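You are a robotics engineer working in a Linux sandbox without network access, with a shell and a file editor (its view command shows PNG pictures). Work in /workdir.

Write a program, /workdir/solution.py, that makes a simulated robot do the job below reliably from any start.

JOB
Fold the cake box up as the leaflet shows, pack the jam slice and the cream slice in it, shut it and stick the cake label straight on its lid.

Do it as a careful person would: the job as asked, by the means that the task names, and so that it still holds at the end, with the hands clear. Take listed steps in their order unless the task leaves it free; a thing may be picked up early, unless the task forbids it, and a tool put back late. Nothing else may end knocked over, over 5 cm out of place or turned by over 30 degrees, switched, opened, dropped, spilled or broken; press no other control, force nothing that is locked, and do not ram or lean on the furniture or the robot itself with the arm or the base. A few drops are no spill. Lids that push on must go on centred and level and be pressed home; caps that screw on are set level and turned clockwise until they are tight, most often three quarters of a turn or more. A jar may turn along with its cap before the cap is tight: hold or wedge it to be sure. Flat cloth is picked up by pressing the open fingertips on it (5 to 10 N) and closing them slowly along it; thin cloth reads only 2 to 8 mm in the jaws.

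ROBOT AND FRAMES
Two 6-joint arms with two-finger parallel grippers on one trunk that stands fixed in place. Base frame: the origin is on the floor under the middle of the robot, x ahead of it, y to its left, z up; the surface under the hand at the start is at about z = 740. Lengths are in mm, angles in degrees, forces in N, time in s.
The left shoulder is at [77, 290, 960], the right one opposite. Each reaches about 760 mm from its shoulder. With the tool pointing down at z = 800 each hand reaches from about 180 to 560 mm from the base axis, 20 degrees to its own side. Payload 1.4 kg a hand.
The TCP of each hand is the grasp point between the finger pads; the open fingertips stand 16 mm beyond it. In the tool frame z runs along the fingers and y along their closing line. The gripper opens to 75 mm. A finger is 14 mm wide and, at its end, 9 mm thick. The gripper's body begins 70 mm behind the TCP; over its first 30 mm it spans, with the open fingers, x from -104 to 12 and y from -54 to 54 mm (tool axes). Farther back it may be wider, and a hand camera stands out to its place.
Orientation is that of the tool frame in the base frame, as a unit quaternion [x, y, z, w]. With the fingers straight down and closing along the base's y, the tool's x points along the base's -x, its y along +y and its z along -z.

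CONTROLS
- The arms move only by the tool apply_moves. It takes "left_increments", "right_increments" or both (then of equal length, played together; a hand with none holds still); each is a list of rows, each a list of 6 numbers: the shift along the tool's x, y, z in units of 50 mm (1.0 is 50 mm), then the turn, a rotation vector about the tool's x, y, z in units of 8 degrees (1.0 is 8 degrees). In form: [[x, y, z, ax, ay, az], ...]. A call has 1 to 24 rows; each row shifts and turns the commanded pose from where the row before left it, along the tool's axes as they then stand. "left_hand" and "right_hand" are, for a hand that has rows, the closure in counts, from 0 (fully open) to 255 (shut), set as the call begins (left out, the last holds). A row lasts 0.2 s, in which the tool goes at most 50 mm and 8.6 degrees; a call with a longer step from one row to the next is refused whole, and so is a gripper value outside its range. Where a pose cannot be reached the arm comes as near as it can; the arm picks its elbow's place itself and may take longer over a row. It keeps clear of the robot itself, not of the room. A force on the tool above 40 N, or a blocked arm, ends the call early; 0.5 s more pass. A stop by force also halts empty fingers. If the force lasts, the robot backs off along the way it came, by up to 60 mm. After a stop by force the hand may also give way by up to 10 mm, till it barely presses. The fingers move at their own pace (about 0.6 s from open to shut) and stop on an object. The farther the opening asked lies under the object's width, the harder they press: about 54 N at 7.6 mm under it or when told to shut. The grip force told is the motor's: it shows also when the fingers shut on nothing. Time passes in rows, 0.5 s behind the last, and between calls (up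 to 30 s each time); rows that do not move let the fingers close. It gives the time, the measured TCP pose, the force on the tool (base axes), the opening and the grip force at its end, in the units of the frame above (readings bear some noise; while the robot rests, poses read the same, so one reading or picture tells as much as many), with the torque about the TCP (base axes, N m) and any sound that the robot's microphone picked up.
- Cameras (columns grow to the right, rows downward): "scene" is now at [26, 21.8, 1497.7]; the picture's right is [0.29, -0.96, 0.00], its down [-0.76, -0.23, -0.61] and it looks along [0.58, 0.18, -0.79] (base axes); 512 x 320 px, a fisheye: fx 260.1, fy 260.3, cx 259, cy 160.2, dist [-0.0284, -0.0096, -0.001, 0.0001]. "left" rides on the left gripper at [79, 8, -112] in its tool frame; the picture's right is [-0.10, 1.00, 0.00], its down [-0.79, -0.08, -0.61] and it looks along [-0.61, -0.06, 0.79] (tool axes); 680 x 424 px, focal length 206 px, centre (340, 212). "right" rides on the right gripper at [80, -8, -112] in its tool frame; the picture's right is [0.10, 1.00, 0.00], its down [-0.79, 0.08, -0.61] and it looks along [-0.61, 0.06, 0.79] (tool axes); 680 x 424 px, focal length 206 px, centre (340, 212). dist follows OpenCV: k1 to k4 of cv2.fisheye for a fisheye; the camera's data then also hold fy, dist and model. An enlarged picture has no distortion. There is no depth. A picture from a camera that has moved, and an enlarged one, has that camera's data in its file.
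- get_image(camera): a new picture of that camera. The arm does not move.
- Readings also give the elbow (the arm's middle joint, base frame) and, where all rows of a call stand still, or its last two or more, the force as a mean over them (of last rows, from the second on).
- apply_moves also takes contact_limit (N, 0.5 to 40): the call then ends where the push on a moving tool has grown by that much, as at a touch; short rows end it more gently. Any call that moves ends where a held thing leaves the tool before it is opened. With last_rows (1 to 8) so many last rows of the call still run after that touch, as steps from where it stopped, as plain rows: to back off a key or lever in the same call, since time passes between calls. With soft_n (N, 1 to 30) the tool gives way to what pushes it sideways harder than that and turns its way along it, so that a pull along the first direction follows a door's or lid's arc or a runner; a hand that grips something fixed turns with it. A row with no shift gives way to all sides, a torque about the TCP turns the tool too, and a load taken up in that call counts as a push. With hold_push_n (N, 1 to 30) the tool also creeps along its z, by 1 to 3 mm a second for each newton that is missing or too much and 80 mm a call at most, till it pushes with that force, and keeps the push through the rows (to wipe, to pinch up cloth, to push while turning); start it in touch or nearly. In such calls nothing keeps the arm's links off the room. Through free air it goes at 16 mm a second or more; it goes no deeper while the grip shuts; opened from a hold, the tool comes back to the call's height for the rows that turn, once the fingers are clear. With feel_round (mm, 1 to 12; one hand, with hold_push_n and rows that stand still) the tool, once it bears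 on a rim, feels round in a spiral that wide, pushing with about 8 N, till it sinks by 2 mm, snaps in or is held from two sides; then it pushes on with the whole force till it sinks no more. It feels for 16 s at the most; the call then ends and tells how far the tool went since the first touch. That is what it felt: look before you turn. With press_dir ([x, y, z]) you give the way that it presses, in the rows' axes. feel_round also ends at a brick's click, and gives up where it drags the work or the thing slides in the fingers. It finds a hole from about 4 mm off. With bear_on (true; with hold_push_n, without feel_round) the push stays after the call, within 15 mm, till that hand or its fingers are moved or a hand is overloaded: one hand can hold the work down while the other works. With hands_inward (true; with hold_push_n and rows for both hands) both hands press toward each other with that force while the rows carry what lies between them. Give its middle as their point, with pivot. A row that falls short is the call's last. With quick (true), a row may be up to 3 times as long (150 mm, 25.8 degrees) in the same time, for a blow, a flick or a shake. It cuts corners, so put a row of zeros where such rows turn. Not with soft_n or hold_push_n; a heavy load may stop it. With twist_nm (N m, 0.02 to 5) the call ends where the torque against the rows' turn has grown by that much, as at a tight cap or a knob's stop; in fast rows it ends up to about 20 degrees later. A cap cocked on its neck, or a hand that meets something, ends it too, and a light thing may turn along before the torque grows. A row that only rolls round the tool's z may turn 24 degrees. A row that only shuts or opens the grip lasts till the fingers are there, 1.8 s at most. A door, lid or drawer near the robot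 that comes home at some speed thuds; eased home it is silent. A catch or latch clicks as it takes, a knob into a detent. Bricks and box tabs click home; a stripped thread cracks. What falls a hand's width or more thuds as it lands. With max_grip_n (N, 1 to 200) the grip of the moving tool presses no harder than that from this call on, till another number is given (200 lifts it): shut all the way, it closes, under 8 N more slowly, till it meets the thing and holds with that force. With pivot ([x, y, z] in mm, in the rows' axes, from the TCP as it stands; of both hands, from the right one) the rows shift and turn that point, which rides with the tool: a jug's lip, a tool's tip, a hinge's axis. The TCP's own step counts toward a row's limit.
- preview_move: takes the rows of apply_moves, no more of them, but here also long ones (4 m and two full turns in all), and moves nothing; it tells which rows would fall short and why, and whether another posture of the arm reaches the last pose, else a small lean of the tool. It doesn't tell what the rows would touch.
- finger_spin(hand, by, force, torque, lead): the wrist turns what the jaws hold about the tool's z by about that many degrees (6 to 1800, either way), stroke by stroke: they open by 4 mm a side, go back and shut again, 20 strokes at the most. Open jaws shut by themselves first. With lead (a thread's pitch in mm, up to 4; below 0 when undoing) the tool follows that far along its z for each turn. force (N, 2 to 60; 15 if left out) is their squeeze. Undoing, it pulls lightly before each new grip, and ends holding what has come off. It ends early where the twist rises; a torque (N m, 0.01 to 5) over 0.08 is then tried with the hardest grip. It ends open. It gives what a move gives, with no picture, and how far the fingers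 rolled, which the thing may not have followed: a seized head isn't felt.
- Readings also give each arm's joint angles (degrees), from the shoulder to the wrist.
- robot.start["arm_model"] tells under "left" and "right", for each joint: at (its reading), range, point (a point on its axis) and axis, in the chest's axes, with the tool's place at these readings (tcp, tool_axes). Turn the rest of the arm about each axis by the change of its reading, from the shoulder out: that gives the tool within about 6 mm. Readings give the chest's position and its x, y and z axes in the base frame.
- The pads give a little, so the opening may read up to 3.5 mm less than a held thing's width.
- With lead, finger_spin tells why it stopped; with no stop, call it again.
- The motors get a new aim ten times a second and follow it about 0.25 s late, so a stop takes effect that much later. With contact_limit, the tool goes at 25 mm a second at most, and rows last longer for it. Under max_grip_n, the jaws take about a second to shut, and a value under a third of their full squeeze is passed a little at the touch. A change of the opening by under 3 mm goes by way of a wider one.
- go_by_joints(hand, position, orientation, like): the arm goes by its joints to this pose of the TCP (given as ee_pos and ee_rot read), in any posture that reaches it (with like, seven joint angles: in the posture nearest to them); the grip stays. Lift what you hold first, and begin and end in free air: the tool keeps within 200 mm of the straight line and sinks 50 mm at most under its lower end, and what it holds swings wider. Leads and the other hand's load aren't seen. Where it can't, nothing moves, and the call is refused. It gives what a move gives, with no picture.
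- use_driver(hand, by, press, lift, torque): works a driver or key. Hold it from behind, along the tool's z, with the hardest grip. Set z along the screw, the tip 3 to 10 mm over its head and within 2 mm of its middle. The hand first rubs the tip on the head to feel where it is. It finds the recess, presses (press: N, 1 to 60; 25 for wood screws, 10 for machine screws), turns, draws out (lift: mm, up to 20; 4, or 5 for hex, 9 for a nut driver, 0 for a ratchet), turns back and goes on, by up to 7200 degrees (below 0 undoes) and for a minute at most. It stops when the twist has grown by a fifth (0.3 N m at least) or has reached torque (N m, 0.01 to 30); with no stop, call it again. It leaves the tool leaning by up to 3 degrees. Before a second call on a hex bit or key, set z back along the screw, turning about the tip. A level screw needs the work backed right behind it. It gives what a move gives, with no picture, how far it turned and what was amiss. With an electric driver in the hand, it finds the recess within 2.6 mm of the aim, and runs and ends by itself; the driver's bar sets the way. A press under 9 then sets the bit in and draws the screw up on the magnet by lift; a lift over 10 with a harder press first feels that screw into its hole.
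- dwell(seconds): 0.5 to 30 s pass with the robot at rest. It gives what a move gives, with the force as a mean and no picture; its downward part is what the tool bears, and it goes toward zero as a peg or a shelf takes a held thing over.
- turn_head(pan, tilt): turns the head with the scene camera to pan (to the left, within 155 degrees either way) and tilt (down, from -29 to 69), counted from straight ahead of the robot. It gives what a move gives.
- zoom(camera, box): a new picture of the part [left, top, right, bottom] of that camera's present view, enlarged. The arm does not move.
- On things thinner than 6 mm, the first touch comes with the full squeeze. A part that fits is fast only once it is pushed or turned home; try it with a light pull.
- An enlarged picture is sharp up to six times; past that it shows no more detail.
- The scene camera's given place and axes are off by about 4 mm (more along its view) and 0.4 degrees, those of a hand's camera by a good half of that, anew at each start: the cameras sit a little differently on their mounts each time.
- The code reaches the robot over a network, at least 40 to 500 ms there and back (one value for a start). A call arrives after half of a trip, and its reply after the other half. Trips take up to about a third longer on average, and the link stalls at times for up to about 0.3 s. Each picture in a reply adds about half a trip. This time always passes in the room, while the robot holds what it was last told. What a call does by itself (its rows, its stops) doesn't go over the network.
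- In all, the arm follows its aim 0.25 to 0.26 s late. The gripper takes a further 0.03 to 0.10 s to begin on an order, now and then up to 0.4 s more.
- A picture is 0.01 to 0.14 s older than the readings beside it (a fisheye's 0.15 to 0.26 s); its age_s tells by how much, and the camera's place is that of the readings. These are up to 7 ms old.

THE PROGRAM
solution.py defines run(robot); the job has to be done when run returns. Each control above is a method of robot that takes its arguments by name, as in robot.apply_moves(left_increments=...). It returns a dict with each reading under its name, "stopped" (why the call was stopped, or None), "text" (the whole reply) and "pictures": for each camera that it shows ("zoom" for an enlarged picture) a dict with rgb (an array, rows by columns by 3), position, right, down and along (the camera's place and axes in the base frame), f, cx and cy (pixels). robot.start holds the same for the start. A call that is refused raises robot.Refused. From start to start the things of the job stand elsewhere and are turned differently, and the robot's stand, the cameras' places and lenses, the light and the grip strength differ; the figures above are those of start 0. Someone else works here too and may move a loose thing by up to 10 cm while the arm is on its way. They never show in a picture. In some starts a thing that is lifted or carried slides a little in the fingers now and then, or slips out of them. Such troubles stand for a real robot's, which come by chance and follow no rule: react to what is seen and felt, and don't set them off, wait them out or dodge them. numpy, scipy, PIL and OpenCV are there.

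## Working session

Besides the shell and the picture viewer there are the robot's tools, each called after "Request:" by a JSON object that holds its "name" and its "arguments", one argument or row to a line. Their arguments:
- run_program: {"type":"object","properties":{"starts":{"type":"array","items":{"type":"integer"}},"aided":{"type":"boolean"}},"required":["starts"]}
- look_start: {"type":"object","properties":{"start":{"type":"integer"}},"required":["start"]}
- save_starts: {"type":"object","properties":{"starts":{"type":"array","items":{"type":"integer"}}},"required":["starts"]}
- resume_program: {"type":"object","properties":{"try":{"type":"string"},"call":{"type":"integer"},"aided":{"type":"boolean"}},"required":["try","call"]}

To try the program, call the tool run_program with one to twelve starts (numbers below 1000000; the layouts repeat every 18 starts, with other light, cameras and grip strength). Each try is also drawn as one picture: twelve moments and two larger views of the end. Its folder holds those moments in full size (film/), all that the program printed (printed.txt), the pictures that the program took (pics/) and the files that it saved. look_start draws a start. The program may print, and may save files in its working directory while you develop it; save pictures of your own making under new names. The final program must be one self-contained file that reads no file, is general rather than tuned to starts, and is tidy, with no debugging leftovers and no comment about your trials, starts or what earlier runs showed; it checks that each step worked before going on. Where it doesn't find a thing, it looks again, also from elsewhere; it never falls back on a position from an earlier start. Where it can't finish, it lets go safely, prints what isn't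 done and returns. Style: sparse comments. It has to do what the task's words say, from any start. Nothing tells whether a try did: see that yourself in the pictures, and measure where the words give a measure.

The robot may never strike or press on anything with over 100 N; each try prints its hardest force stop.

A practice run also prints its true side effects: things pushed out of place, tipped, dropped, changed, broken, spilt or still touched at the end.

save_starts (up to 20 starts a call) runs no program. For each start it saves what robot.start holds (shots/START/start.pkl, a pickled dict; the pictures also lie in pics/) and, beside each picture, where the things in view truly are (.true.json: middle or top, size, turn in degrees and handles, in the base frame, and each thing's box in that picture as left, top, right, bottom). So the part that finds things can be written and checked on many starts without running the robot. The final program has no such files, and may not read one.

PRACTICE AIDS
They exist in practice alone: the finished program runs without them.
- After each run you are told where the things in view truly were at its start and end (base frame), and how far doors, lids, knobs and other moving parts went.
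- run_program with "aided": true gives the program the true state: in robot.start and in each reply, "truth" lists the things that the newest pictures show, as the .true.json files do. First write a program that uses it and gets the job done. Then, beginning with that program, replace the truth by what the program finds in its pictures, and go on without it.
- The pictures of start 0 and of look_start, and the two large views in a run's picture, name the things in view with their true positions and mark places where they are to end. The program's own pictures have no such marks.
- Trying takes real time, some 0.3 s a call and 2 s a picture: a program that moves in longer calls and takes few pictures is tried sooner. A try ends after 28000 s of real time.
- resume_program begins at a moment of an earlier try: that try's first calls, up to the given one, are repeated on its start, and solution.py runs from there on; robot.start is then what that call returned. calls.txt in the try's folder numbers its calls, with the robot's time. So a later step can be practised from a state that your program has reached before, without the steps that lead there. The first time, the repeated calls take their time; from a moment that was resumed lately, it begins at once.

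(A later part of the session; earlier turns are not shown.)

```bash
cd /workdir && cat dev/s1.py
```

```text
import sys
SIDE={'right':1,'left':-1}; OTHER={'left':'right','right':'left'}
def where(b,*away):
    if away: aside(b,*away)
    scene(b,b.mem['O']+b.mem['B']@V(0,55,20),66); b.marks.append((b.n,sys._getframe(1).f_code.co_name,dict(b.mem.get('A',{})),b.mem['O'],b.mem['B']))
    t=b.truth()['cake box']; O=world(b,V(*t['centre'][:2],740)); B=b.mem['d'][1]@rot(Z,t['yaw']); b.mem.update(O=O,B=B)
    return O,B,lambda u,v,z:O+B@V(u,v,z)
def world(b,P): O0,D,Ot=b.mem['d']; return O0+D@(P-Ot)
def peek(b,h): b.pic(h); b.marks.append((b.n,'peek '+h+' '+sys._getframe(1).f_code.co_name,dict(b.mem.get('A',{})),b.mem['O'],b.mem['B']))
def ang(b,*names):
    T={''.join(w[0] for w in n.split()):t['now'] for n,t in b.truth().items() if 'now' in t}
    K=b.mem.setdefault('ang',{}); K.update(T)
    return [K.get(n,0)+(0 if n in T else .001) for n in names]
def load(b,h,I=(0,0,16)):
    q=ik(h,*b.read(h),b.q(h))[0]; qc=ik(h,*b.cmd[h],q)[0]; p,R,J,_=fk(h,q); w=np.linalg.solve(J.T,KP*np.radians(qc-q)*1000)
    return w[:3],w[3:]-cross(R@V(*I),w[:3])
def st(b,t,h,I,*names):
    c=b.truth().get('cake box',{}); print(b.n,int(b.last['clock']),t,*[f'{n}={a:.0f}'+'?'*(abs(a*10-round(a*10))>.005) for n,a in zip(names,ang(b,*names))],'|',*[int(x) for x in c.get('centre',())[:2]],c.get('yaw'),c.get('tilt') or '',np.round(b.local(b.at(h,I))).astype(int),np.round(b.mem['B'].T@load(b,h,I)[0]).astype(int))
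def cnt(gap): return int(round(255*(1-gap/75)))
def go(b,h,*way,gap=None,**kw):
    if gap is not None: kw[h+'_hand']=cnt(gap)
    return b.path(**{h:way},**kw)
def park(b,*hs): b.move(**{h:(V(260,-SIDE[h]*300,930),DOWN) for h in hs})
def pin(b,h,P,R,N,I):
    go(b,h,tip(P+Z*70,R,I),35,tip(P+Z*6,R,I),gap=0); b.settle(h,n=1); peek(b,h)
    go(b,h,15,tip(P,R,I,-Z*4),tip(P,R,I,-Z*N)); b.mem['pin',h]=(P,R,I,N)
def unpin(b,h,up=80):
    P,R,I,_=b.mem['pin',h]; go(b,h,25,tip(P,R,I,-Z*3),tip(P+Z*8,R,I),45,tip(P+Z*up,R,I))
def arcfn(H,o,cam):
    R0=frame(-Z,cam); ax=cross(Z,o); I=(0,-8*np.sign(R0[:,1]@o),16)
    def f(a,r,dz=0,lean=-3,P=0,N=0,F=0):
        d=o*cosd(a)+Z*sind(a); n=Z*cosd(a)-o*sind(a)
        return tip(H+d*r+Z*dz,rot(ax,lean)@R0,I,-d*P-Z*N+n*F)
    f.I=I
    return f
def against(b,h,*way,share=.6,**kw):
    """one hand works while the other, pinning the card, pushes back"""
    P,R,I,N=b.mem['pin',OTHER[h]]
    return b.path(**{h:way,OTHER[h]:[tip(P,R,I,-Z*N-w[2]*(share,share,0)) for w in way if not np.isscalar(w)]},**kw)
def lift(b,h,f,L,*then,P=7):
    go(b,h,f(0,L+8,65),35,f(0,L+8,5),gap=0); b.settle(h); peek(b,h)
    against(b,h,8,f(0,L+8,0,-3,0,5),f(0,L,0,-3,3,5),*[f(0,L,0,-3,P+1,4)]*2,5,f(6,L,0,-3,P),f(12,L,0,-1,P),8,f(20,L,0,7,P),f(30,L,0,18,P),*[f(*p) for p in then],turn=6)
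def sideflap(b,h,v=-18):
    O,B,W=where(b,*HANDS); k=1 if B[0,1]>0 else -1; B=B*(k,k,1); W=lambda *p:O+B@V(*p); U,Vv=B[:,0],B[:,1]; s=SIDE[h]; g=OTHER[h]; nm=['lr'[s*k>0]+n for n in('ow','wt','iw')]; b.expect(*nm)
    b.move(**{h:tip(W(s*215,v,110),frame(-Z,-Vv)),g:tip(W(s*20,v,110),rot(Vv,-s*30)@frame(-Z,-Vv))})
    pin(b,g,W(s*100,v,1.5),rot(Vv,-s*48)@frame(-Z,-Vv),11,(0,8*s,16))
    f=arcfn(W(s*138,v,0),s*U,-Vv); lift(b,h,f,55.3,(38,55,0,34,5),(47,54,0,52,3,0,.5),(57,51,0,52,2,0,1),(64,45,0,52,1,0,1)); st(b,'lift',h,f.I,*nm)
    for way in(((66,32,0,52,1.5,0,1.5),(66,18,0,52,2,0,2)),((76,20,0,52,-1,0,2.5),(88,22,0,50,-1.5,0,2.5)),
               ((104,25,0,46,-1.5,0,3),(120,27,0,42,-1.5,0,3)),((140,27,0,42,-1,0,4),(155,25,0,42,0,0,6))):
        go(b,h,8,*[f(*p) for p in way]); st(b,way[-1][0],h,f.I,*nm)
    go(b,h,15,f(140,28,0,42),f(110,32,0,38),f(70,45,0,30),30,f(65,90,0,20)); b.expect(**{nm[1]:78,nm[2]:4}); unpin(b,g); st(b,'flap',h,f.I,*nm)
def wing(b,h,v=148,top=161,r=34):
    O,B,W=where(b,*HANDS); U,Vv=B[:,0],B[:,1]; s=SIDE[h]; g=OTHER[h]; nm=(h[0]+'lw','l'); b.expect(nm[0]); R=rot(Vv,-s*35)@rot(U,12)@frame(-Z,-Vv); f=arcfn(W(s*77.3,v,0),s*U,-Vv)
    b.move(**{h:f(0,52,70),g:tip(W(-s*5,v-25,80),R)})
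    pin(b,g,W(s*4,v-25,1.5),R,12,(0,8*s,16)); lift(b,h,f,44.1,(45,44,0,26,5,0,.5),(58,44,0,35,4,0,1),(70,42,0,35,3,0,1.5),(85,38,0,35,2,0,2),(100,r,0,33,1,0,2),P=6); st(b,95,h,f.I,*nm)
    go(b,h,8,*[f(*p) for p in((120,r,0,30,0,0,2),(145,r,0,33,0,0,3),(top-3,r,2,33,0,3))]); st(b,top,h,f.I,*nm)
    N=3
    for _ in range(4):
        e=b.at(h,f.I)[2]-O[2]-1.5-r*sind(top)
        if e<1: break
        N+=1+.3*e; go(b,h,8,f(top-3,r,2,33,0,N),hold=1); st(b,N,h,f.I,*nm)
    go(b,h,15,f(130,r,0,30),f(85,r+3,0,20),30,f(75,75,0,10)); b.expect(**{nm[0]:90}); unpin(b,g); st(b,'wing',h,f.I,*nm)
def front(b):
    O,B,W=where(b,*HANDS); U,Vv=B[:,0],B[:,1]; h='right'; nm=('fw','lfe','rfe'); f=arcfn(W(-22,-46,0),-Vv,-U); R=rot(U,-35)@frame(-Z,-U); b.expect('fw')
    b.move(left=tip(W(-22,40,100),R),right=f(0,60,90))
    pin(b,'left',W(-22,22,1.5),R,16,(0,8,16)); lift(b,h,f,52,(45,52,0,28,6,0,1),(58,52,0,40,4,0,2),(70,48,0,42,3,0,3),(78,45,0,42,1,0,4)); st(b,75,h,f.I,*nm)
    go(b,h,15,f(50,50,0,42),f(30,64,0,35),30,f(50,100,0,10)); b.expect(fw=42); unpin(b,'left'); st(b,'front',h,f.I,*nm)
def front2(b,u=-32):
    O,B,W=where(b,*HANDS); a0=max(ang(b,'fw')[0],25); U,Vv=B[:,0],B[:,1]; h='right'; nm=('fw','lfe','rfe','bw','l'); f=arcfn(W(u,-46,0),-Vv,-U); R=rot(U,-9)@frame(-Z,-U); b.expect('fw')
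    over=[tip(W(u-30,v,z),rot(Vv,-12)@R) for v,z in((120,170),(40,165))]; b.path(left=[*over,tip(W(u,14,105),R)],right=[f(a0-12,75,10,48)])
    pin(b,'left',W(u,24,1.5),R,16,(0,8,16)); st(b,'pin','left',(0,8,16),*nm)
    go(b,h,15,f(a0-12,52,0,48),8,f(a0,44,0,48,0,0,1),*[f(*p) for p in((65,41,0,48,0,0,3),(95,40,0,48,0,0,5),(120,40,0,48,0,0,6))]); st(b,120,h,f.I,*nm)
    go(b,h,8,*[f(*p) for p in((145,40,0,46,0,0,7),(170,40,6,44,0,8),(170,40,6,44,0,14))],hold=2); st(b,168,h,f.I,*nm)
    go(b,h,15,f(160,40,6,44,0,5),f(130,40,0,46),f(85,42,0,46),30,f(75,80,0,40)); b.expect(fw=88,lfe=-36,rfe=-36); unpin(b,'left',105); go(b,'left',*over[::-1]); st(b,'front',h,f.I,*nm)
def back(b):
    O,B,W=where(b,*HANDS); U,Vv=B[:,0],B[:,1]; nm=('fw','bw','l','tf','rbe'); h='left'; I=(0,0,16)
    g=arcfn(W(-22,187.6,0),Vv,-U); R=lambda lean:rot(U,lean)@frame(-Z,-U); b.expect('tf')
    b.move(left=g(0,55,65),right=tip(W(-22,-10,85),R(20)))
    pin(b,'right',W(-22,138,1.5),R(35),16,(0,-8,16)); lift(b,h,g,46.4,(45,46,0,26,6,0,1),(58,46,0,35,4,0,2),(70,44,0,35,3,0,3),(85,40,0,35,2,0,4),(100,36,0,33,1,0,5),(112,35,0,30,0,0,6)); st(b,110,h,g.I,*nm)
    go(b,h,12,g(80,38,0,25),g(45,44,0,25),25,g(40,80,5,25)); unpin(b,'right'); b.expect(tf=58)
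    P0,R0,I0=W(-26,-16,1.5),R(33),(0,-8,16); pin(b,'right',P0,R0,18,I0); b.expect('tf','l')
    e=lambda a:Vv*cosd(a)+Z*sind(a)
    def z(be,th,ps,P=0,Ft=0,d=22): return tip(W(-22,46,.7)+52*e(be)+89.6*e(th)+d*e(ps),rot(U,ps-90)@rot(Vv,-15)@frame(-Z,-U),F=-P*e(th)+Ft*e(th+90))
    def both(way,step=18,**kw):
        T=[z(*p) for p in way]; b.path(left=[step,*T],right=[tip(P0,R0,I0,-Z*18-Vv*(t[2]@Vv)*.5) for t in T],turn=7,**kw); b.expect('tf','l',bw=min(way[-1][0],162),l=way[-1][1]-way[-1][0],tf=way[-1][2]-way[-1][1]); st(b,way[-1],h,I,*nm)
    go(b,h,z(0,0,58,d=62),gap=24); b.settle(h,n=1); peek(b,h); go(b,h,15,z(0,0,58)); b.grip(h,0,1,max_grip_n=35); st(b,'grip',h,I,*nm)
    for way in(((15,22,60,-2,1),(35,47,72,-2,1),(58,70,88,-2,1),(78,88,96,-1,1)),((65,65,82,-1,0),(45,35,55,0,-1),(35,12,36,2,-1)),((48,2,36,5),),((65,0,45,6),(90,8,55,7,-1),(112,22,66,8,-1)),((135,40,74,9,-1),(155,50,78,11,-1))): both(way)
    both(((165,56,76,14,0),),hold=2)
    both(((155,50,80,7),(135,40,84,4),(112,22,92,2),(95,0,100,2))); both(((92,20,100),(90,45,100,0,1))); b.grip(h,30,1,max_grip_n=200); go(b,h,z(90,40,95,d=65)); b.expect(bw=88,l=-58,tf=50,lbe=-36,rbe=-36); unpin(b,'right'); st(b,'back',h,I,*nm)
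def holder(b,h,u=30,v=-8,lean=24,N=11):
    O,B,W=where(b); U,Vv=B[:,0],B[:,1]; s=SIDE[h]; b.expect()
    pin(b,h,W(s*u,v,1.5),rot(Vv,s*lean)@rot(U,21)@frame(-Z,-Vv),N,(0,-8*s,16))
def handle_at(b,s):
    """where along the box open jaws come down round the upright inner wall"""
    wt,iw=ang(b,*['lr'[s>0]+n for n in('wt','iw')])
    return float(np.clip(137.9+4.7*cosd(wt)+38*cosd(wt+iw),130,165)) if wt+iw>20 else 146
def clamp(b,h,z=24,v=-8,N=3,lean=20):
    O,B,W=where(b); U,Vv=B[:,0],B[:,1]; s=SIDE[h]; R=rot(U,15)@frame(-Z,-Vv); P=W(s*handle_at(b,s),v,z); b.expect(h[0]+'iw',h[0]+'ow',h[0]+'wt')
    go(b,h,tip(P+Z*65,R),tip(P+Z*38,R),gap=42); b.settle(h,n=1); peek(b,h); go(b,h,15,tip(P,R))
    b.grip(h,0,1,max_grip_n=25); Q=rot(Vv,s*lean); P=W(s*140,v,1)+Q@Z*z; go(b,h,tip(P,Q@R,F=-Z*N)); b.mem['clamp',h]=(P,Q@R); st(b,'clamp',h,(0,0,16),h[0]+'ow',h[0]+'wt',h[0]+'iw')
def unclamp(b,h):
    P,R=b.mem['clamp',h]; b.expect(h[0]+'iw',h[0]+'ow',h[0]+'wt'); go(b,h,tip(P,R)); b.grip(h,30,1,max_grip_n=200); go(b,h,tip(P-R[:,2]*70,R))
def ear(b,h,t,top=152):
    O,B,W=where(b); U,Vv=B[:,0],B[:,1]; s=SIDE[h]; nm=('fw',h[0]+'fe') if t<0 else('bw',h[0]+'be',h[0]+'lw','l'); I=(0,0,16); a0=-36
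    def e(a,up=0,yaw=None,r=33,z=26,N=0,lean=28):
        P=W(s*83.3,t*46,z+.7)+(s*U*cosd(a)-t*Vv*sind(a))*r
        y=a if yaw is None else yaw; o=s*U*cosd(y)-t*Vv*sind(y); R=rot(cross(Z,o),lean if t>0 else -11)@frame(-Z,t*o)
        return tip(P-R[:,2]*up,R,F=-Z*N)
    k,gap=(dict(yaw=20,r=30),46) if t<0 else(dict(yaw=-10,lean=33,r=31),38); b.expect(**{nm[0]:92,nm[1]:a0})
    go(b,h,e(a0,up=65,**k),e(a0,up=32,**k),gap=gap); b.settle(h,n=1); peek(b,h); go(b,h,15,e(a0,**k)); b.expect(*nm[:2]); st(b,'at',h,I,*nm)
    if t<0: go(b,h,10,e(a0/2,yaw=20,r=26),e(5,yaw=20,r=25),e(25,r=26),e(45,r=31),gap=16)
    else: go(b,h,10,e(a0/2,yaw=-6,r=30),e(0,r=30),e(20,r=30),e(40,r=32),gap=16)
    b.grip(h,0,1,max_grip_n=8); st(b,'grip',h,I,*nm)
    go(b,h,12,*[e(a,N=1.5) for a in(65,90,120,top)]); st(b,top,h,I,*nm); go(b,h,15,e(120),e(88))
    b.grip(h,24,1,max_grip_n=200); b.expect(*nm[:2],**{nm[0]:90,nm[1]:82}); go(b,h,20,e(86,up=60)); peek(b,h); st(b,'ear',h,I,*nm)
def ears_down(b,h):
    """presses on the two ears of one end, which stands both long walls upright"""
    O,B,W=where(b); U,Vv=B[:,0],B[:,1]; s=SIDE[h]; R=rot(Vv,s*24)@frame(-Z,s*U); nm=('fw','bw',h[0]+'fe',h[0]+'be'); I=(0,0,16); b.expect(*nm[2:])
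    P=lambda z,N=0,v=2:tip(W(s*88.5,v,z),R,F=-Z*N)
    P0,R0,I0,_=b.mem['pin',h]; go(b,h,25,tip(P0,R0,I0,-Z*3),tip(P0+Z*8,R0,I0),tip(W(s*62,-4,64),R0,I0),tip(W(s*88,0,74),R0,I0),P(74),P(62)); b.grip(h,48); b.settle(h); peek(b,h); go(b,h,8,P(49,3),P(48,6),hold=1); st(b,'land',h,I,*nm)
    for gap,z in((40,46),(32,44)): go(b,h,8,P(z,8,1),gap=gap,hold=1)
    st(b,'upright',h,I,*nm); b.expect(*nm[2:],fw=90,bw=90); b.mem['pin',h]=(W(s*88.5,1,46),R,I,8)
def side(b,h,first=False):
    O,B,W=where(b); U,Vv=B[:,0],B[:,1]; s=SIDE[h]; nm=('fw','bw')+tuple(h[0]+n for n in('fe','be','ow','wt','iw'))
    def f(u,z,lean,gap,P=0,N=0): return tip(W(s*u,-4,z),rot(Vv,s*lean)@rot(U,22)@frame(-Z,-Vv),(0,-s*gap/2,16),-s*U*P-Z*N)
    I=(0,-s*37.5,16); b.expect(*nm[4:])
    def p(al,lean,up=0):
        Q=rot(Vv,-s*lean); return tip(W(s*(85.6+53*cosd(al)),-8,53*sind(al))+Q@Z*(24+up),Q@rot(U,15)@frame(-Z,-Vv))
    if not first:
        R=p(0,-6)[1]; P=W(s*handle_at(b,s),-8,24); go(b,h,tip(P+Z*65,R),tip(P+Z*38,R),gap=42); b.settle(h,n=1); peek(b,h); go(b,h,15,tip(P,R)); b.grip(h,0,1,max_grip_n=25)
    b.expect(*nm[2:]); go(b,h,12,p(0,0),p(20,5),p(40,10),p(58,12)); st(b,'pull',h,(0,0,16),*nm); go(b,h,15,p(40,12),p(25,12)); b.grip(h,30,1,max_grip_n=200)
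    go(b,h,25,p(25,0,25),f(172,75,0,75)); go(b,h,25,f(170,50,0,75),gap=75); peek(b,h)
    go(b,h,25,f(150,8,0,75)); st(b,'free',h,I,*nm)
    def a(al,P): return f(86.3+52.3*cosd(al),52.3*sind(al)-11,0,75,P,-1)
    go(b,h,7,a(22,0),a(22,4),a(40,4),a(58,3),a(75,2)); st(b,75,h,I,*nm)
    go(b,h,8,f(92,42,0,75,1),f(88,42,20,75),f(88,43,45,75)); st(b,'tilt',h,I,*nm)
    go(b,h,f(88,43,45,40),gap=40,hold=1); go(b,h,8,f(88,40,0,40,0,1),f(88,26,0,40,0,2),f(88,3,0,40,0,4),f(88,2,0,40,0,7),hold=1); st(b,'down',h,(0,-s*20,16),*nm)
    if first: ears_down(b,OTHER[h]); b.expect(*nm[2:])
    for gap in(28,18,11):
        go(b,h,4,f(87,3,0,gap,0,2),gap=gap,hold=2); st(b,gap,h,(0,-s*gap/2,16),*nm)
    n0=b.n-3
    for force in(5,8,3):
        go(b,h,5,f(87,13,0,11),gap=11); b.grip(h,0,1,max_grip_n=force); st(b,'pinch',h,(0,-s*3,16),*nm); print('   gap',b.last[h+'_finger_gap'],b.last[h+'_gripper_force'])
        go(b,h,4,f(86.5,3,0,6,0,8+force),hold=6); st(b,'slide',h,(0,-s*3,16),*nm); go(b,h,f(86.5,3,0,6,0,1))
        if any('click' in e[4]['text'] for e in b.hist if e[0]>n0): break
    b.grip(h,18,1,max_grip_n=200); b.expect(*nm[2:],**{n:90 for n in nm[2:]}); go(b,h,20,f(92,40,0,18),40,f(92,90,0,18)); peek(b,h); st(b,'side',h,I,*nm)
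def aside(b,*hs): b.move(**{h:(V(300,-SIDE[h]*285,925),DOWN) for h in hs})
```

```bash
cd /workdir && cat dev/s2.py dev/s3.py dev/fr.py dev/m1.py
```

```text
def hold_front(b,h,w0=80,u=48,lean=35):
    O,B,W=where(b); U,Vv=B[:,0],B[:,1]; s=SIDE[h]; b.expect('fw')
    def f(w,out=0,N=0):
        R=rot(U,90-w)@rot(Vv,s*lean)@frame(-Z,s*U)
        return tip(W(s*u,-46-28*cosd(w),28*sind(w))-R[:,2]*out+Z*out*.3,R,F=-Z*N)
    go(b,h,f(w0,65),f(w0,32),gap=30); b.settle(h,n=1); peek(b,h); go(b,h,15,f(w0)); b.grip(h,0,1,max_grip_n=30)
    go(b,h,10,f(w0,0,4),f(93,0,5),f(91,0,3),turn=4); b.expect(fw=90); b.mem['front',h]=[f(90),f(88,35),f(88,70)]
def free_front(b,h):
    w=b.mem['front',h]; b.expect('fw'); go(b,h,w[0]); b.grip(h,24,1,max_grip_n=200); go(b,h,25,*w[1:])
def need(b,**lim):
    for n,(lo,hi) in lim.items():
        a=ang(b,n)[0]
        if not lo<=a<=hi and not hasattr(type(b.r),'physical'): where(b,*HANDS); raise RuntimeError(f'{n}={a}')
def resync(b,*hs):
    for h in hs:
        p,R=b.cmd[h]; b.call('go_by_joints',hand=h,position=[*map(float,p)],orientation=[*map(float,Rot.from_matrix(R).as_quat())],like=list(b.last[h+'_joint angles'])); b.cmd[h]=(p,R)
def shut(b,h='right',u=50,T=120,r=32):
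    O,B,W=where(b,*HANDS); bw,l,t0=ang(b,'bw','l','tf'); th0=bw+l; U,Vv=B[:,0],B[:,1]; s=SIDE[h]; I=(0,0,16); nm=('fw','bw','l','tf','llw','rlw'); e=lambda a:Vv*cosd(a)+Z*sind(a); H=W(s*u,46,52.7)
    tool=lambda lean,side=15:rot(U,lean)@rot(Vv,s*side)@frame(-Z,s*U); y=np.sign(tool(0)[:,1]@Vv)
    def push(th,t,G,lean,roll=0,P=0,N=0,off=0,up=0):
        return tip(H+89.6*e(th)+(r+roll)*e(th+t)-(.75+off)*e(th+t+90)+Z*up,tool(lean),(0,-y*(G/2+(8 if roll<0 else 0)),16),-P*e(th)-Z*N)
    def press(th,G,lean,N,up=0): return tip(H+(89.6-r)*e(th)-.75*e(th+90)+Z*up,tool(lean),(0,y*G/2,16),-Z*N)
    b.expect('tf','l'); G=44
    def edge(th,t,lean,P=0,off=0,up=0): return tip(H+89.6*e(th)+46.4*e(th+t)+Vv*off+Z*up,tool(lean),(0,-y*(G/2+11),5),-P*e(th))
    hold_front(b,OTHER[h],90,42,42); b.expect('tf','l')
    d=52*(e(bw)-Z); go(b,h,edge(th0,t0,28,off=14+d@Vv,up=35),30,edge(th0,t0,28,off=14+d@Vv,up=d[2]),gap=G); b.settle(h,n=1); peek(b,h)
    for way in((edge(th0+3,t0+3,28,2),edge((th0+56)/2+2,(t0+90)/2,22,3)),(edge(56,90,12,5),push(65,108,G,5,1,7)),(push(78,T,G,-2,1,9),),(push(90,T,G,-6,0,9),)):
        go(b,h,8,*way,turn=5); st(b,'push',h,I,*nm)
    b.expect(l=0,tf=T); free_front(b,OTHER[h]); aside(b,OTHER[h]); b.expect('tf','l')
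    G=2*r*cosd(T/2)+1.5; go(b,h,6,push(104,T,G,-8,0,7,1),push(112,T,G,-6,0,2,6),gap=G); st(b,'wedge',h,I,*nm); b.expect('tf','l','llw','rlw')
    for th in(125,138,148,157):
        go(b,h,8,press(th,G,min(th-T,30),6),turn=6); b.expect('tf','l','llw','rlw',l=th-90,tf=T); st(b,th,h,I,*nm)
    for th,lean,G in((158,20,42),(159,8,52),(161,0,60)):
        go(b,h,6,press(th,G,lean,5),gap=G,turn=5); st(b,(th,lean),h,I,*nm)
    b.expect('tf','l',l=88,tf=90)
    for th,N in((172,6),(180,7),(181,12)):
        go(b,h,6,press(th,G,-5,N),hold=2); st(b,(th,N),h,I,*nm)
    go(b,h,6,press(180,G,-5,0),press(180,G,-5,0,12),30,press(180,G,-5,0,70)); st(b,'shut',h,I,*nm)
def stow(b,*hs): b.move(**{h:(V(270,320,1020) if h=='left' else V(230,-420,1020),rot(Y,-12)@DOWN) for h in hs},hold=1)
def heading(B): return float(np.degrees(np.arctan2(B[1,0],B[0,0])))
def survey(b):
    b.call('turn_head',pan=0,tilt=62); stow(b,*HANDS); c=scene(b)
    level=np.percentile(plan_view(c,(480,0),TABLE,250,10)[0][...,1],20)
    score,O,yaw=find_box(c,(400,-30),200,{},np.arange(-180,180,6.),level)
    b.mem.update(O=O,B=rot(Z,yaw),table=find_table(c,O,yaw)[0]); print('box',round(score,2),O,yaw,b.mem['table'])
    for name,near,z,reach in((SLICES[0],(440,230),767,260),(SLICES[1],(440,230),767,260),('cake label',(440,-390),815,190)):
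        score,P,yaw=find(c,name,near,z,reach); b.mem[name]=(P,yaw); t=b.truth().get(name); print(name,round(score,2),P,round(yaw),t and(t['centre'],t['yaw']))
def locate(b,name):
    P,yaw=b.mem[name]; c=scene(b,P,50); score,P,yaw=find(c,name,P,P[2],90)
    t=b.truth().get(name)
    if t: Pt=world(b,V(*t['centre'][:2],P[2])); yt=t['yaw']+heading(b.mem['d'][1]); print(' ',name,round(score,2),P-Pt,round((yaw-yt+90)%180-90,1)); P,yaw=Pt,yt
    b.mem[name]=(P,yaw); return P,yaw
def close_look(b,h,name):
    P,yaw=b.mem[name]; score,Q,turn=find(true_cam(b,h,b.pic(h)),name,P,P[2],25,yaw); print('  close',name,round(score,2),Q-P,round((turn-yaw+90)%180-90,1))
def block(u0,u1,v0,v1): return V((u0,v0,0),(u1,v0,0),(u1,v1,0),(u0,v1,0))
def feeder_points(b):
    P,yaw=b.mem['cake label']
    return P+V(*[(u,v,0) for u in np.linspace(-60,60,5) for v in np.linspace(-35,108,5)])@rot(Z,yaw).T
def first_hand(b):
    """the hand with more room at its side flap"""
    O,B=b.mem['O'],b.mem['B']; near=(feeder_points(b)-O)@B
    if B[0,1]<0 or((near[:,0]<335)&(abs(near[:,1]-15)<130)).any(): return 'left'
    room={h:slack(h,*tip(O+B@V(s*175,-18,30),B@rot(Y,s*52)@frame(-Z,-Y))[:2]) for h,s in SIDE.items()}
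    return 'right' if room['left']<min(3,room['right']) else 'left'
def stages(b):
    """where the blank lies for the flaps, for the walls and for the rest"""
    T=b.mem['table']; feeder=feeder_points(b)
    def place(x,y,yaw,near,far,right):
        x=min(x,T['foot']-(238 if yaw else 160)); close=feeder[(feeder[:,0]>x-near)&(feeder[:,0]<x+far),1]
        return V(x,max([y,*close+right]),TABLE),yaw
    return place(max(345,T['edge']+42),-10,-90,110,140,325),place(max(355,T['edge']+70),-70,0,130,90,260),place(max(360,T['edge']+70),-10,-90,130,240,235)
def track(b,O,yaw,O2,yaw2,A):
    """places and turns on the way, kept between the robot and the leaflet"""
    P=np.vstack(list(corners(A).values())); way=[]
    for t in np.linspace(0,1,9):
        Q=O+(O2-O)*t; B=rot(Z,yaw+(yaw2-yaw)*t); x=P@B[0]
        if 0<t<1: Q[0]=max(min(Q[0],b.mem['table']['foot']-x.max()),180-x.min())
        way.append((Q,B))
    return way
def carry(b,h,s,O2,yaw2):
    O,B,W=where(b,*HANDS); way=track(b,O,heading(B),O2,yaw2,b.mem['A']); k=1 if s==SIDE[h] else -1; b.expect('riw','liw')
    def f(O,B,up=0,u=141):
        toward=np.sign((V(60,-SIDE[h]*300,0)-O-B[:,0]*s*141)@B[:,0])
        for lean in range(0,22,3):
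            Q=B@rot(Y,toward*lean); w=tip(O+B@V(s*u,0,2)+Q@Z*(26+up),Q@frame(-Z,-k*Y))
            if slack(h,*w[:2])>8: break
        return w
    u=handle_at(b,s); go(b,h,f(O,B,50,u),f(O,B,32,u),gap=45); b.settle(h,n=1); peek(b,h); go(b,h,15,f(O,B,0,u)); b.grip(h,0,1,max_grip_n=20); b.mem.update(O=O2,B=way[-1][1]); b.expect(*PANELS)
    go(b,h,35,*[f(*w) for w in way[1:]],turn=7,hold=1); b.grip(h,45,1,max_grip_n=200); b.expect(); go(b,h,f(*way[-1],55)); st(b,'carried',h,(0,0,16))
def slice_grip(yaw,lean): return rot(Z,yaw)@rot(Y,-lean)@DOWN
def in_reach(h,P,R): return all(slack(h,*tip(P+Z*z,R)[:2])>6 for z in(0,55)) and not on_deck(*tip(P,R)[:2])
def grasp_of(P,yaw,leans,skews):
    for lean in leans:
        for skew in skews:
            for turn in sorted((yaw+skew+k+180)%360-180 for k in(0,180)):
                if abs(turn+25)<120 and in_reach('left',V(*P[:2],TABLE+7),slice_grip(turn,lean)): return turn,lean
def take_slice(b,name,turn,lean):
    h='left'; R=slice_grip(turn,lean); P=V(*b.mem[name][0][:2],TABLE+7); b.expect('base','low','lwt','liw')
    go(b,h,tip(P+Z*90,R),tip(P+Z*45,R),gap=68); b.settle(h,n=1); close_look(b,h,name); t=b.truth().get(name)
    if not hasattr(type(b.r),'physical') and(not t or norm((world(b,V(*t['centre']))-P)[:2])>8): print('MOVED'); go(b,h,tip(P+Z*90,R)); stow(b,h); P,yaw=locate(b,name); return take_slice(b,name,*grasp_of(P,yaw,(lean,15,25,35,45),(0,15,-15)))
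    go(b,h,15,tip(P,R)); b.grip(h,0,1,max_grip_n=8); go(b,h,35,tip(P+Z*55,R)); print('  took',name,turn,lean,b.last[h+'_finger_gap'])
def clear_slices(b,poses):
    """moves the slices out of the way of the blank in all the given poses"""
    T=b.mem['table']; mm=5; busy=np.ones((200,200),np.uint8)
    def mark(img,P): cv2.fillConvexPoly(img,np.round((P[:,:2]-(0,-300))/mm).astype(np.int32),0)
    for O,B,shape in poses:
        for P in shape: mark(busy,O+P@B.T)
    x,y=np.meshgrid(np.arange(200)*mm,np.arange(200)*mm-300); room=cv2.distanceTransform(busy,cv2.DIST_L2,5)*mm
    for name in sorted(SLICES,key=lambda n:b.mem[n][0][0]):
        stow(b,'left'); P,yaw=locate(b,name)
        if room[int(P[1]+300)//mm,int(P[0])//mm]>55 and grasp_of(P,yaw,(20,),(0,)): continue
        other=b.mem[SLICES[name==SLICES[0]]][0]
        score=np.minimum(room,75)-.05*np.hypot(x-400,y-330)-1e3*((x<max(T['edge']+55,310))|(x>540)|(y>min(T['wall']-100,470))|(y<100)|(np.hypot(x-other[0],y-other[1])<105))
        k=np.unravel_index(score.argmax(),x.shape); Q=V(x[k],y[k],TABLE+7)
        turn,lean=grasp_of(P,yaw,(0,15,25,35,45),(0,)) or grasp_of(P,yaw,(15,25,35,45),(15,-15,30,-30,40,-40))
        turn2=next(t for t in(0,-25,25,-50,-75,-100) if in_reach('left',Q,slice_grip(t,lean))); R=slice_grip(turn2,lean)
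        if hasattr(type(b.r),'physical'): say(name,P,round(yaw),'grip',round(turn),lean,'to',Q,turn2,'room',round(room[k]))
        take_slice(b,name,turn,lean); go(b,'left',35,tip(Q+Z*55,R),tip(Q+Z*8,R),tip(Q,R),hold=1); b.grip('left',68,1,max_grip_n=200); go(b,'left',tip(Q+Z*90,R)); b.mem[name]=(V(*Q[:2],767),turn2+(yaw-turn+90)%180-90)
def pack(b,name,u,lean=20):
    h='left'; stow(b,h); O,B,W=where(b,'right'); P,yaw=locate(b,name); take_slice(b,name,*grasp_of(P,yaw,(lean,),(0,10,-10))); b.expect()
    R=slice_grip(heading(B)+90,lean); Q=W(u,2,8.5); p,R0=b.aim[h][:2]
    go(b,h,35,(p+Z*30,R0),tip(Q+Z*85,R),tip(Q+Z*58,R)); b.settle(h); peek(b,h); go(b,h,15,tip(Q+Z*6,R)); b.settle(h,n=1); go(b,h,8,tip(Q,R),hold=1); print('  down',b.last[h+'_finger_gap'])
    b.grip(h,50,1,max_grip_n=200); go(b,h,25,tip(Q+Z*90,R)); peek(b,h); t=b.truth().get(name); print('  packed',t and(b.local(world(b,V(*t['centre']))),t['yaw']-heading(B),t.get('tilt')))
def label(b):
    h='right'; stow(b,h); O,B,W=where(b,'left'); P,yaw=locate(b,'cake label'); F=rot(Z,yaw)[:,1]; R=frame(-Z,-F); G=P-F*24
    go(b,h,tip(G+Z*60,R),tip(G+Z*25,R),gap=62); b.settle(h); close_look(b,h,'cake label')
    go(b,h,tip(G+Z*12,R),10,tip(G-Z*6,R)); b.settle(h); b.grip(h,49,1,max_grip_n=200); go(b,h,2,tip(G-Z*10,R),gap=43,hold=2); b.grip(h,38,2)
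    go(b,h,8,tip(G+Z*8,R),25,tip(G+Z*40,R)); peek(b,h); R=frame(-Z,-B[:,1]); Q=W(22,-24,54.5); b.expect('l')
    go(b,h,35,tip(Q+Z*60,R),tip(Q+Z*25,R)); b.settle(h); peek(b,h); go(b,h,8,tip(Q,R),tip(Q,R,F=-Z*2))
    b.grip(h,48,2); b.grip(h,58,2); go(b,h,10,tip(Q+Z*30,R)); peek(b,h)
    for v in(0,-24,24):
        Q=W(22,v,54.5); go(b,h,tip(Q+Z*12,R),gap=12,hold=2); go(b,h,8,tip(Q,R),tip(Q,R,F=-Z*5),hold=2); go(b,h,15,tip(Q+Z*12,R))
    go(b,h,tip(Q+Z*70,R)); where(b,*HANDS); t=b.truth().get('cake label'); print('  label',t and(b.local(world(b,V(*t['centre']))),t['yaw']-heading(B),t.get('tilt')))
def prepare(b):
    S1,S2,S3=stages(b); O,B=b.mem['O'],b.mem['B']; yaw=heading(B); backward=B[0,1]<0; flat=list(corners({}).values()); k=-1 if backward else 1
    first=first_hand(b); second='left' if backward else OTHER[first]
    legs=[('left',1,(V(max(S2[0][0],380),S2[0][1],TABLE),0)),('right',1,S1)] if backward else[(first,SIDE[first],S1)]
    poses=[(S2[0],np.eye(3),[block(-60,60,187,285)])]; at=(O,yaw)
    for h,pose in((first,(O,B*(k,k,1))),(second,(S1[0],rot(Z,-90)))):
        if h=='left': poses.append((*pose,[block(-290,0,-50,100)]))
    for to in[l[2] for l in legs]+[S2,S3]: poses+=[(*w,flat) for w in track(b,*at,*to,{})]; at=to
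    if hasattr(type(b.r),'physical'): say(S1[0][:2],S2[0][:2],S3[0][:2],first)
    clear_slices(b,poses); sideflap(b,first)
    where(b,*HANDS); need(b,**{('r' if backward else first[0])+'wt':(45,100)})
    for h,s,to in legs: carry(b,h,s,*to)
    sideflap(b,second); wing(b,'right'); wing(b,'left'); need(b,llw=(72,110),rlw=(72,110)); carry(b,'right',1,*S2)
    return S3
def main(b):
    survey(b); t=b.truth()['cake box']; calibrate(b); b.mem['d']=(b.mem['O'],b.mem['B']@rot(Z,-t['yaw']),V(*t['centre'][:2],740)); print('CAL',b.n,b.mem['O']-b.mem['d'][2],heading(b.mem['d'][1])); locate(b,'cake label')
    rest(b,prepare(b))
def rest(b,S3):
    front(b); back(b); need(b,bw=(65,100)); front2(b); need(b,fw=(78,100)); carry(b,'right',1,*S3)
    where(b,*HANDS); clamp(b,'left'); ear(b,'right',-1); ear(b,'right',1); unclamp(b,'left'); need(b,rfe=(60,100),rbe=(60,100))
    where(b,*HANDS); clamp(b,'right'); ear(b,'left',-1); ear(b,'left',1); need(b,lfe=(60,100),lbe=(60,100))
    holder(b,'left'); side(b,'right',True); unpin(b,'left'); where(b,*HANDS); need(b,row=(83,97),riw=(78,105))
    holder(b,'right'); side(b,'left'); unpin(b,'right'); where(b,*HANDS); need(b,low=(83,97),liw=(78,105)); print('TRAY',b.n)
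    pack(b,SLICES[0],33); pack(b,SLICES[1],-31); shut(b); where(b,*HANDS); b.angles(); need(b,l=(75,100)); label(b); b.angles()
```

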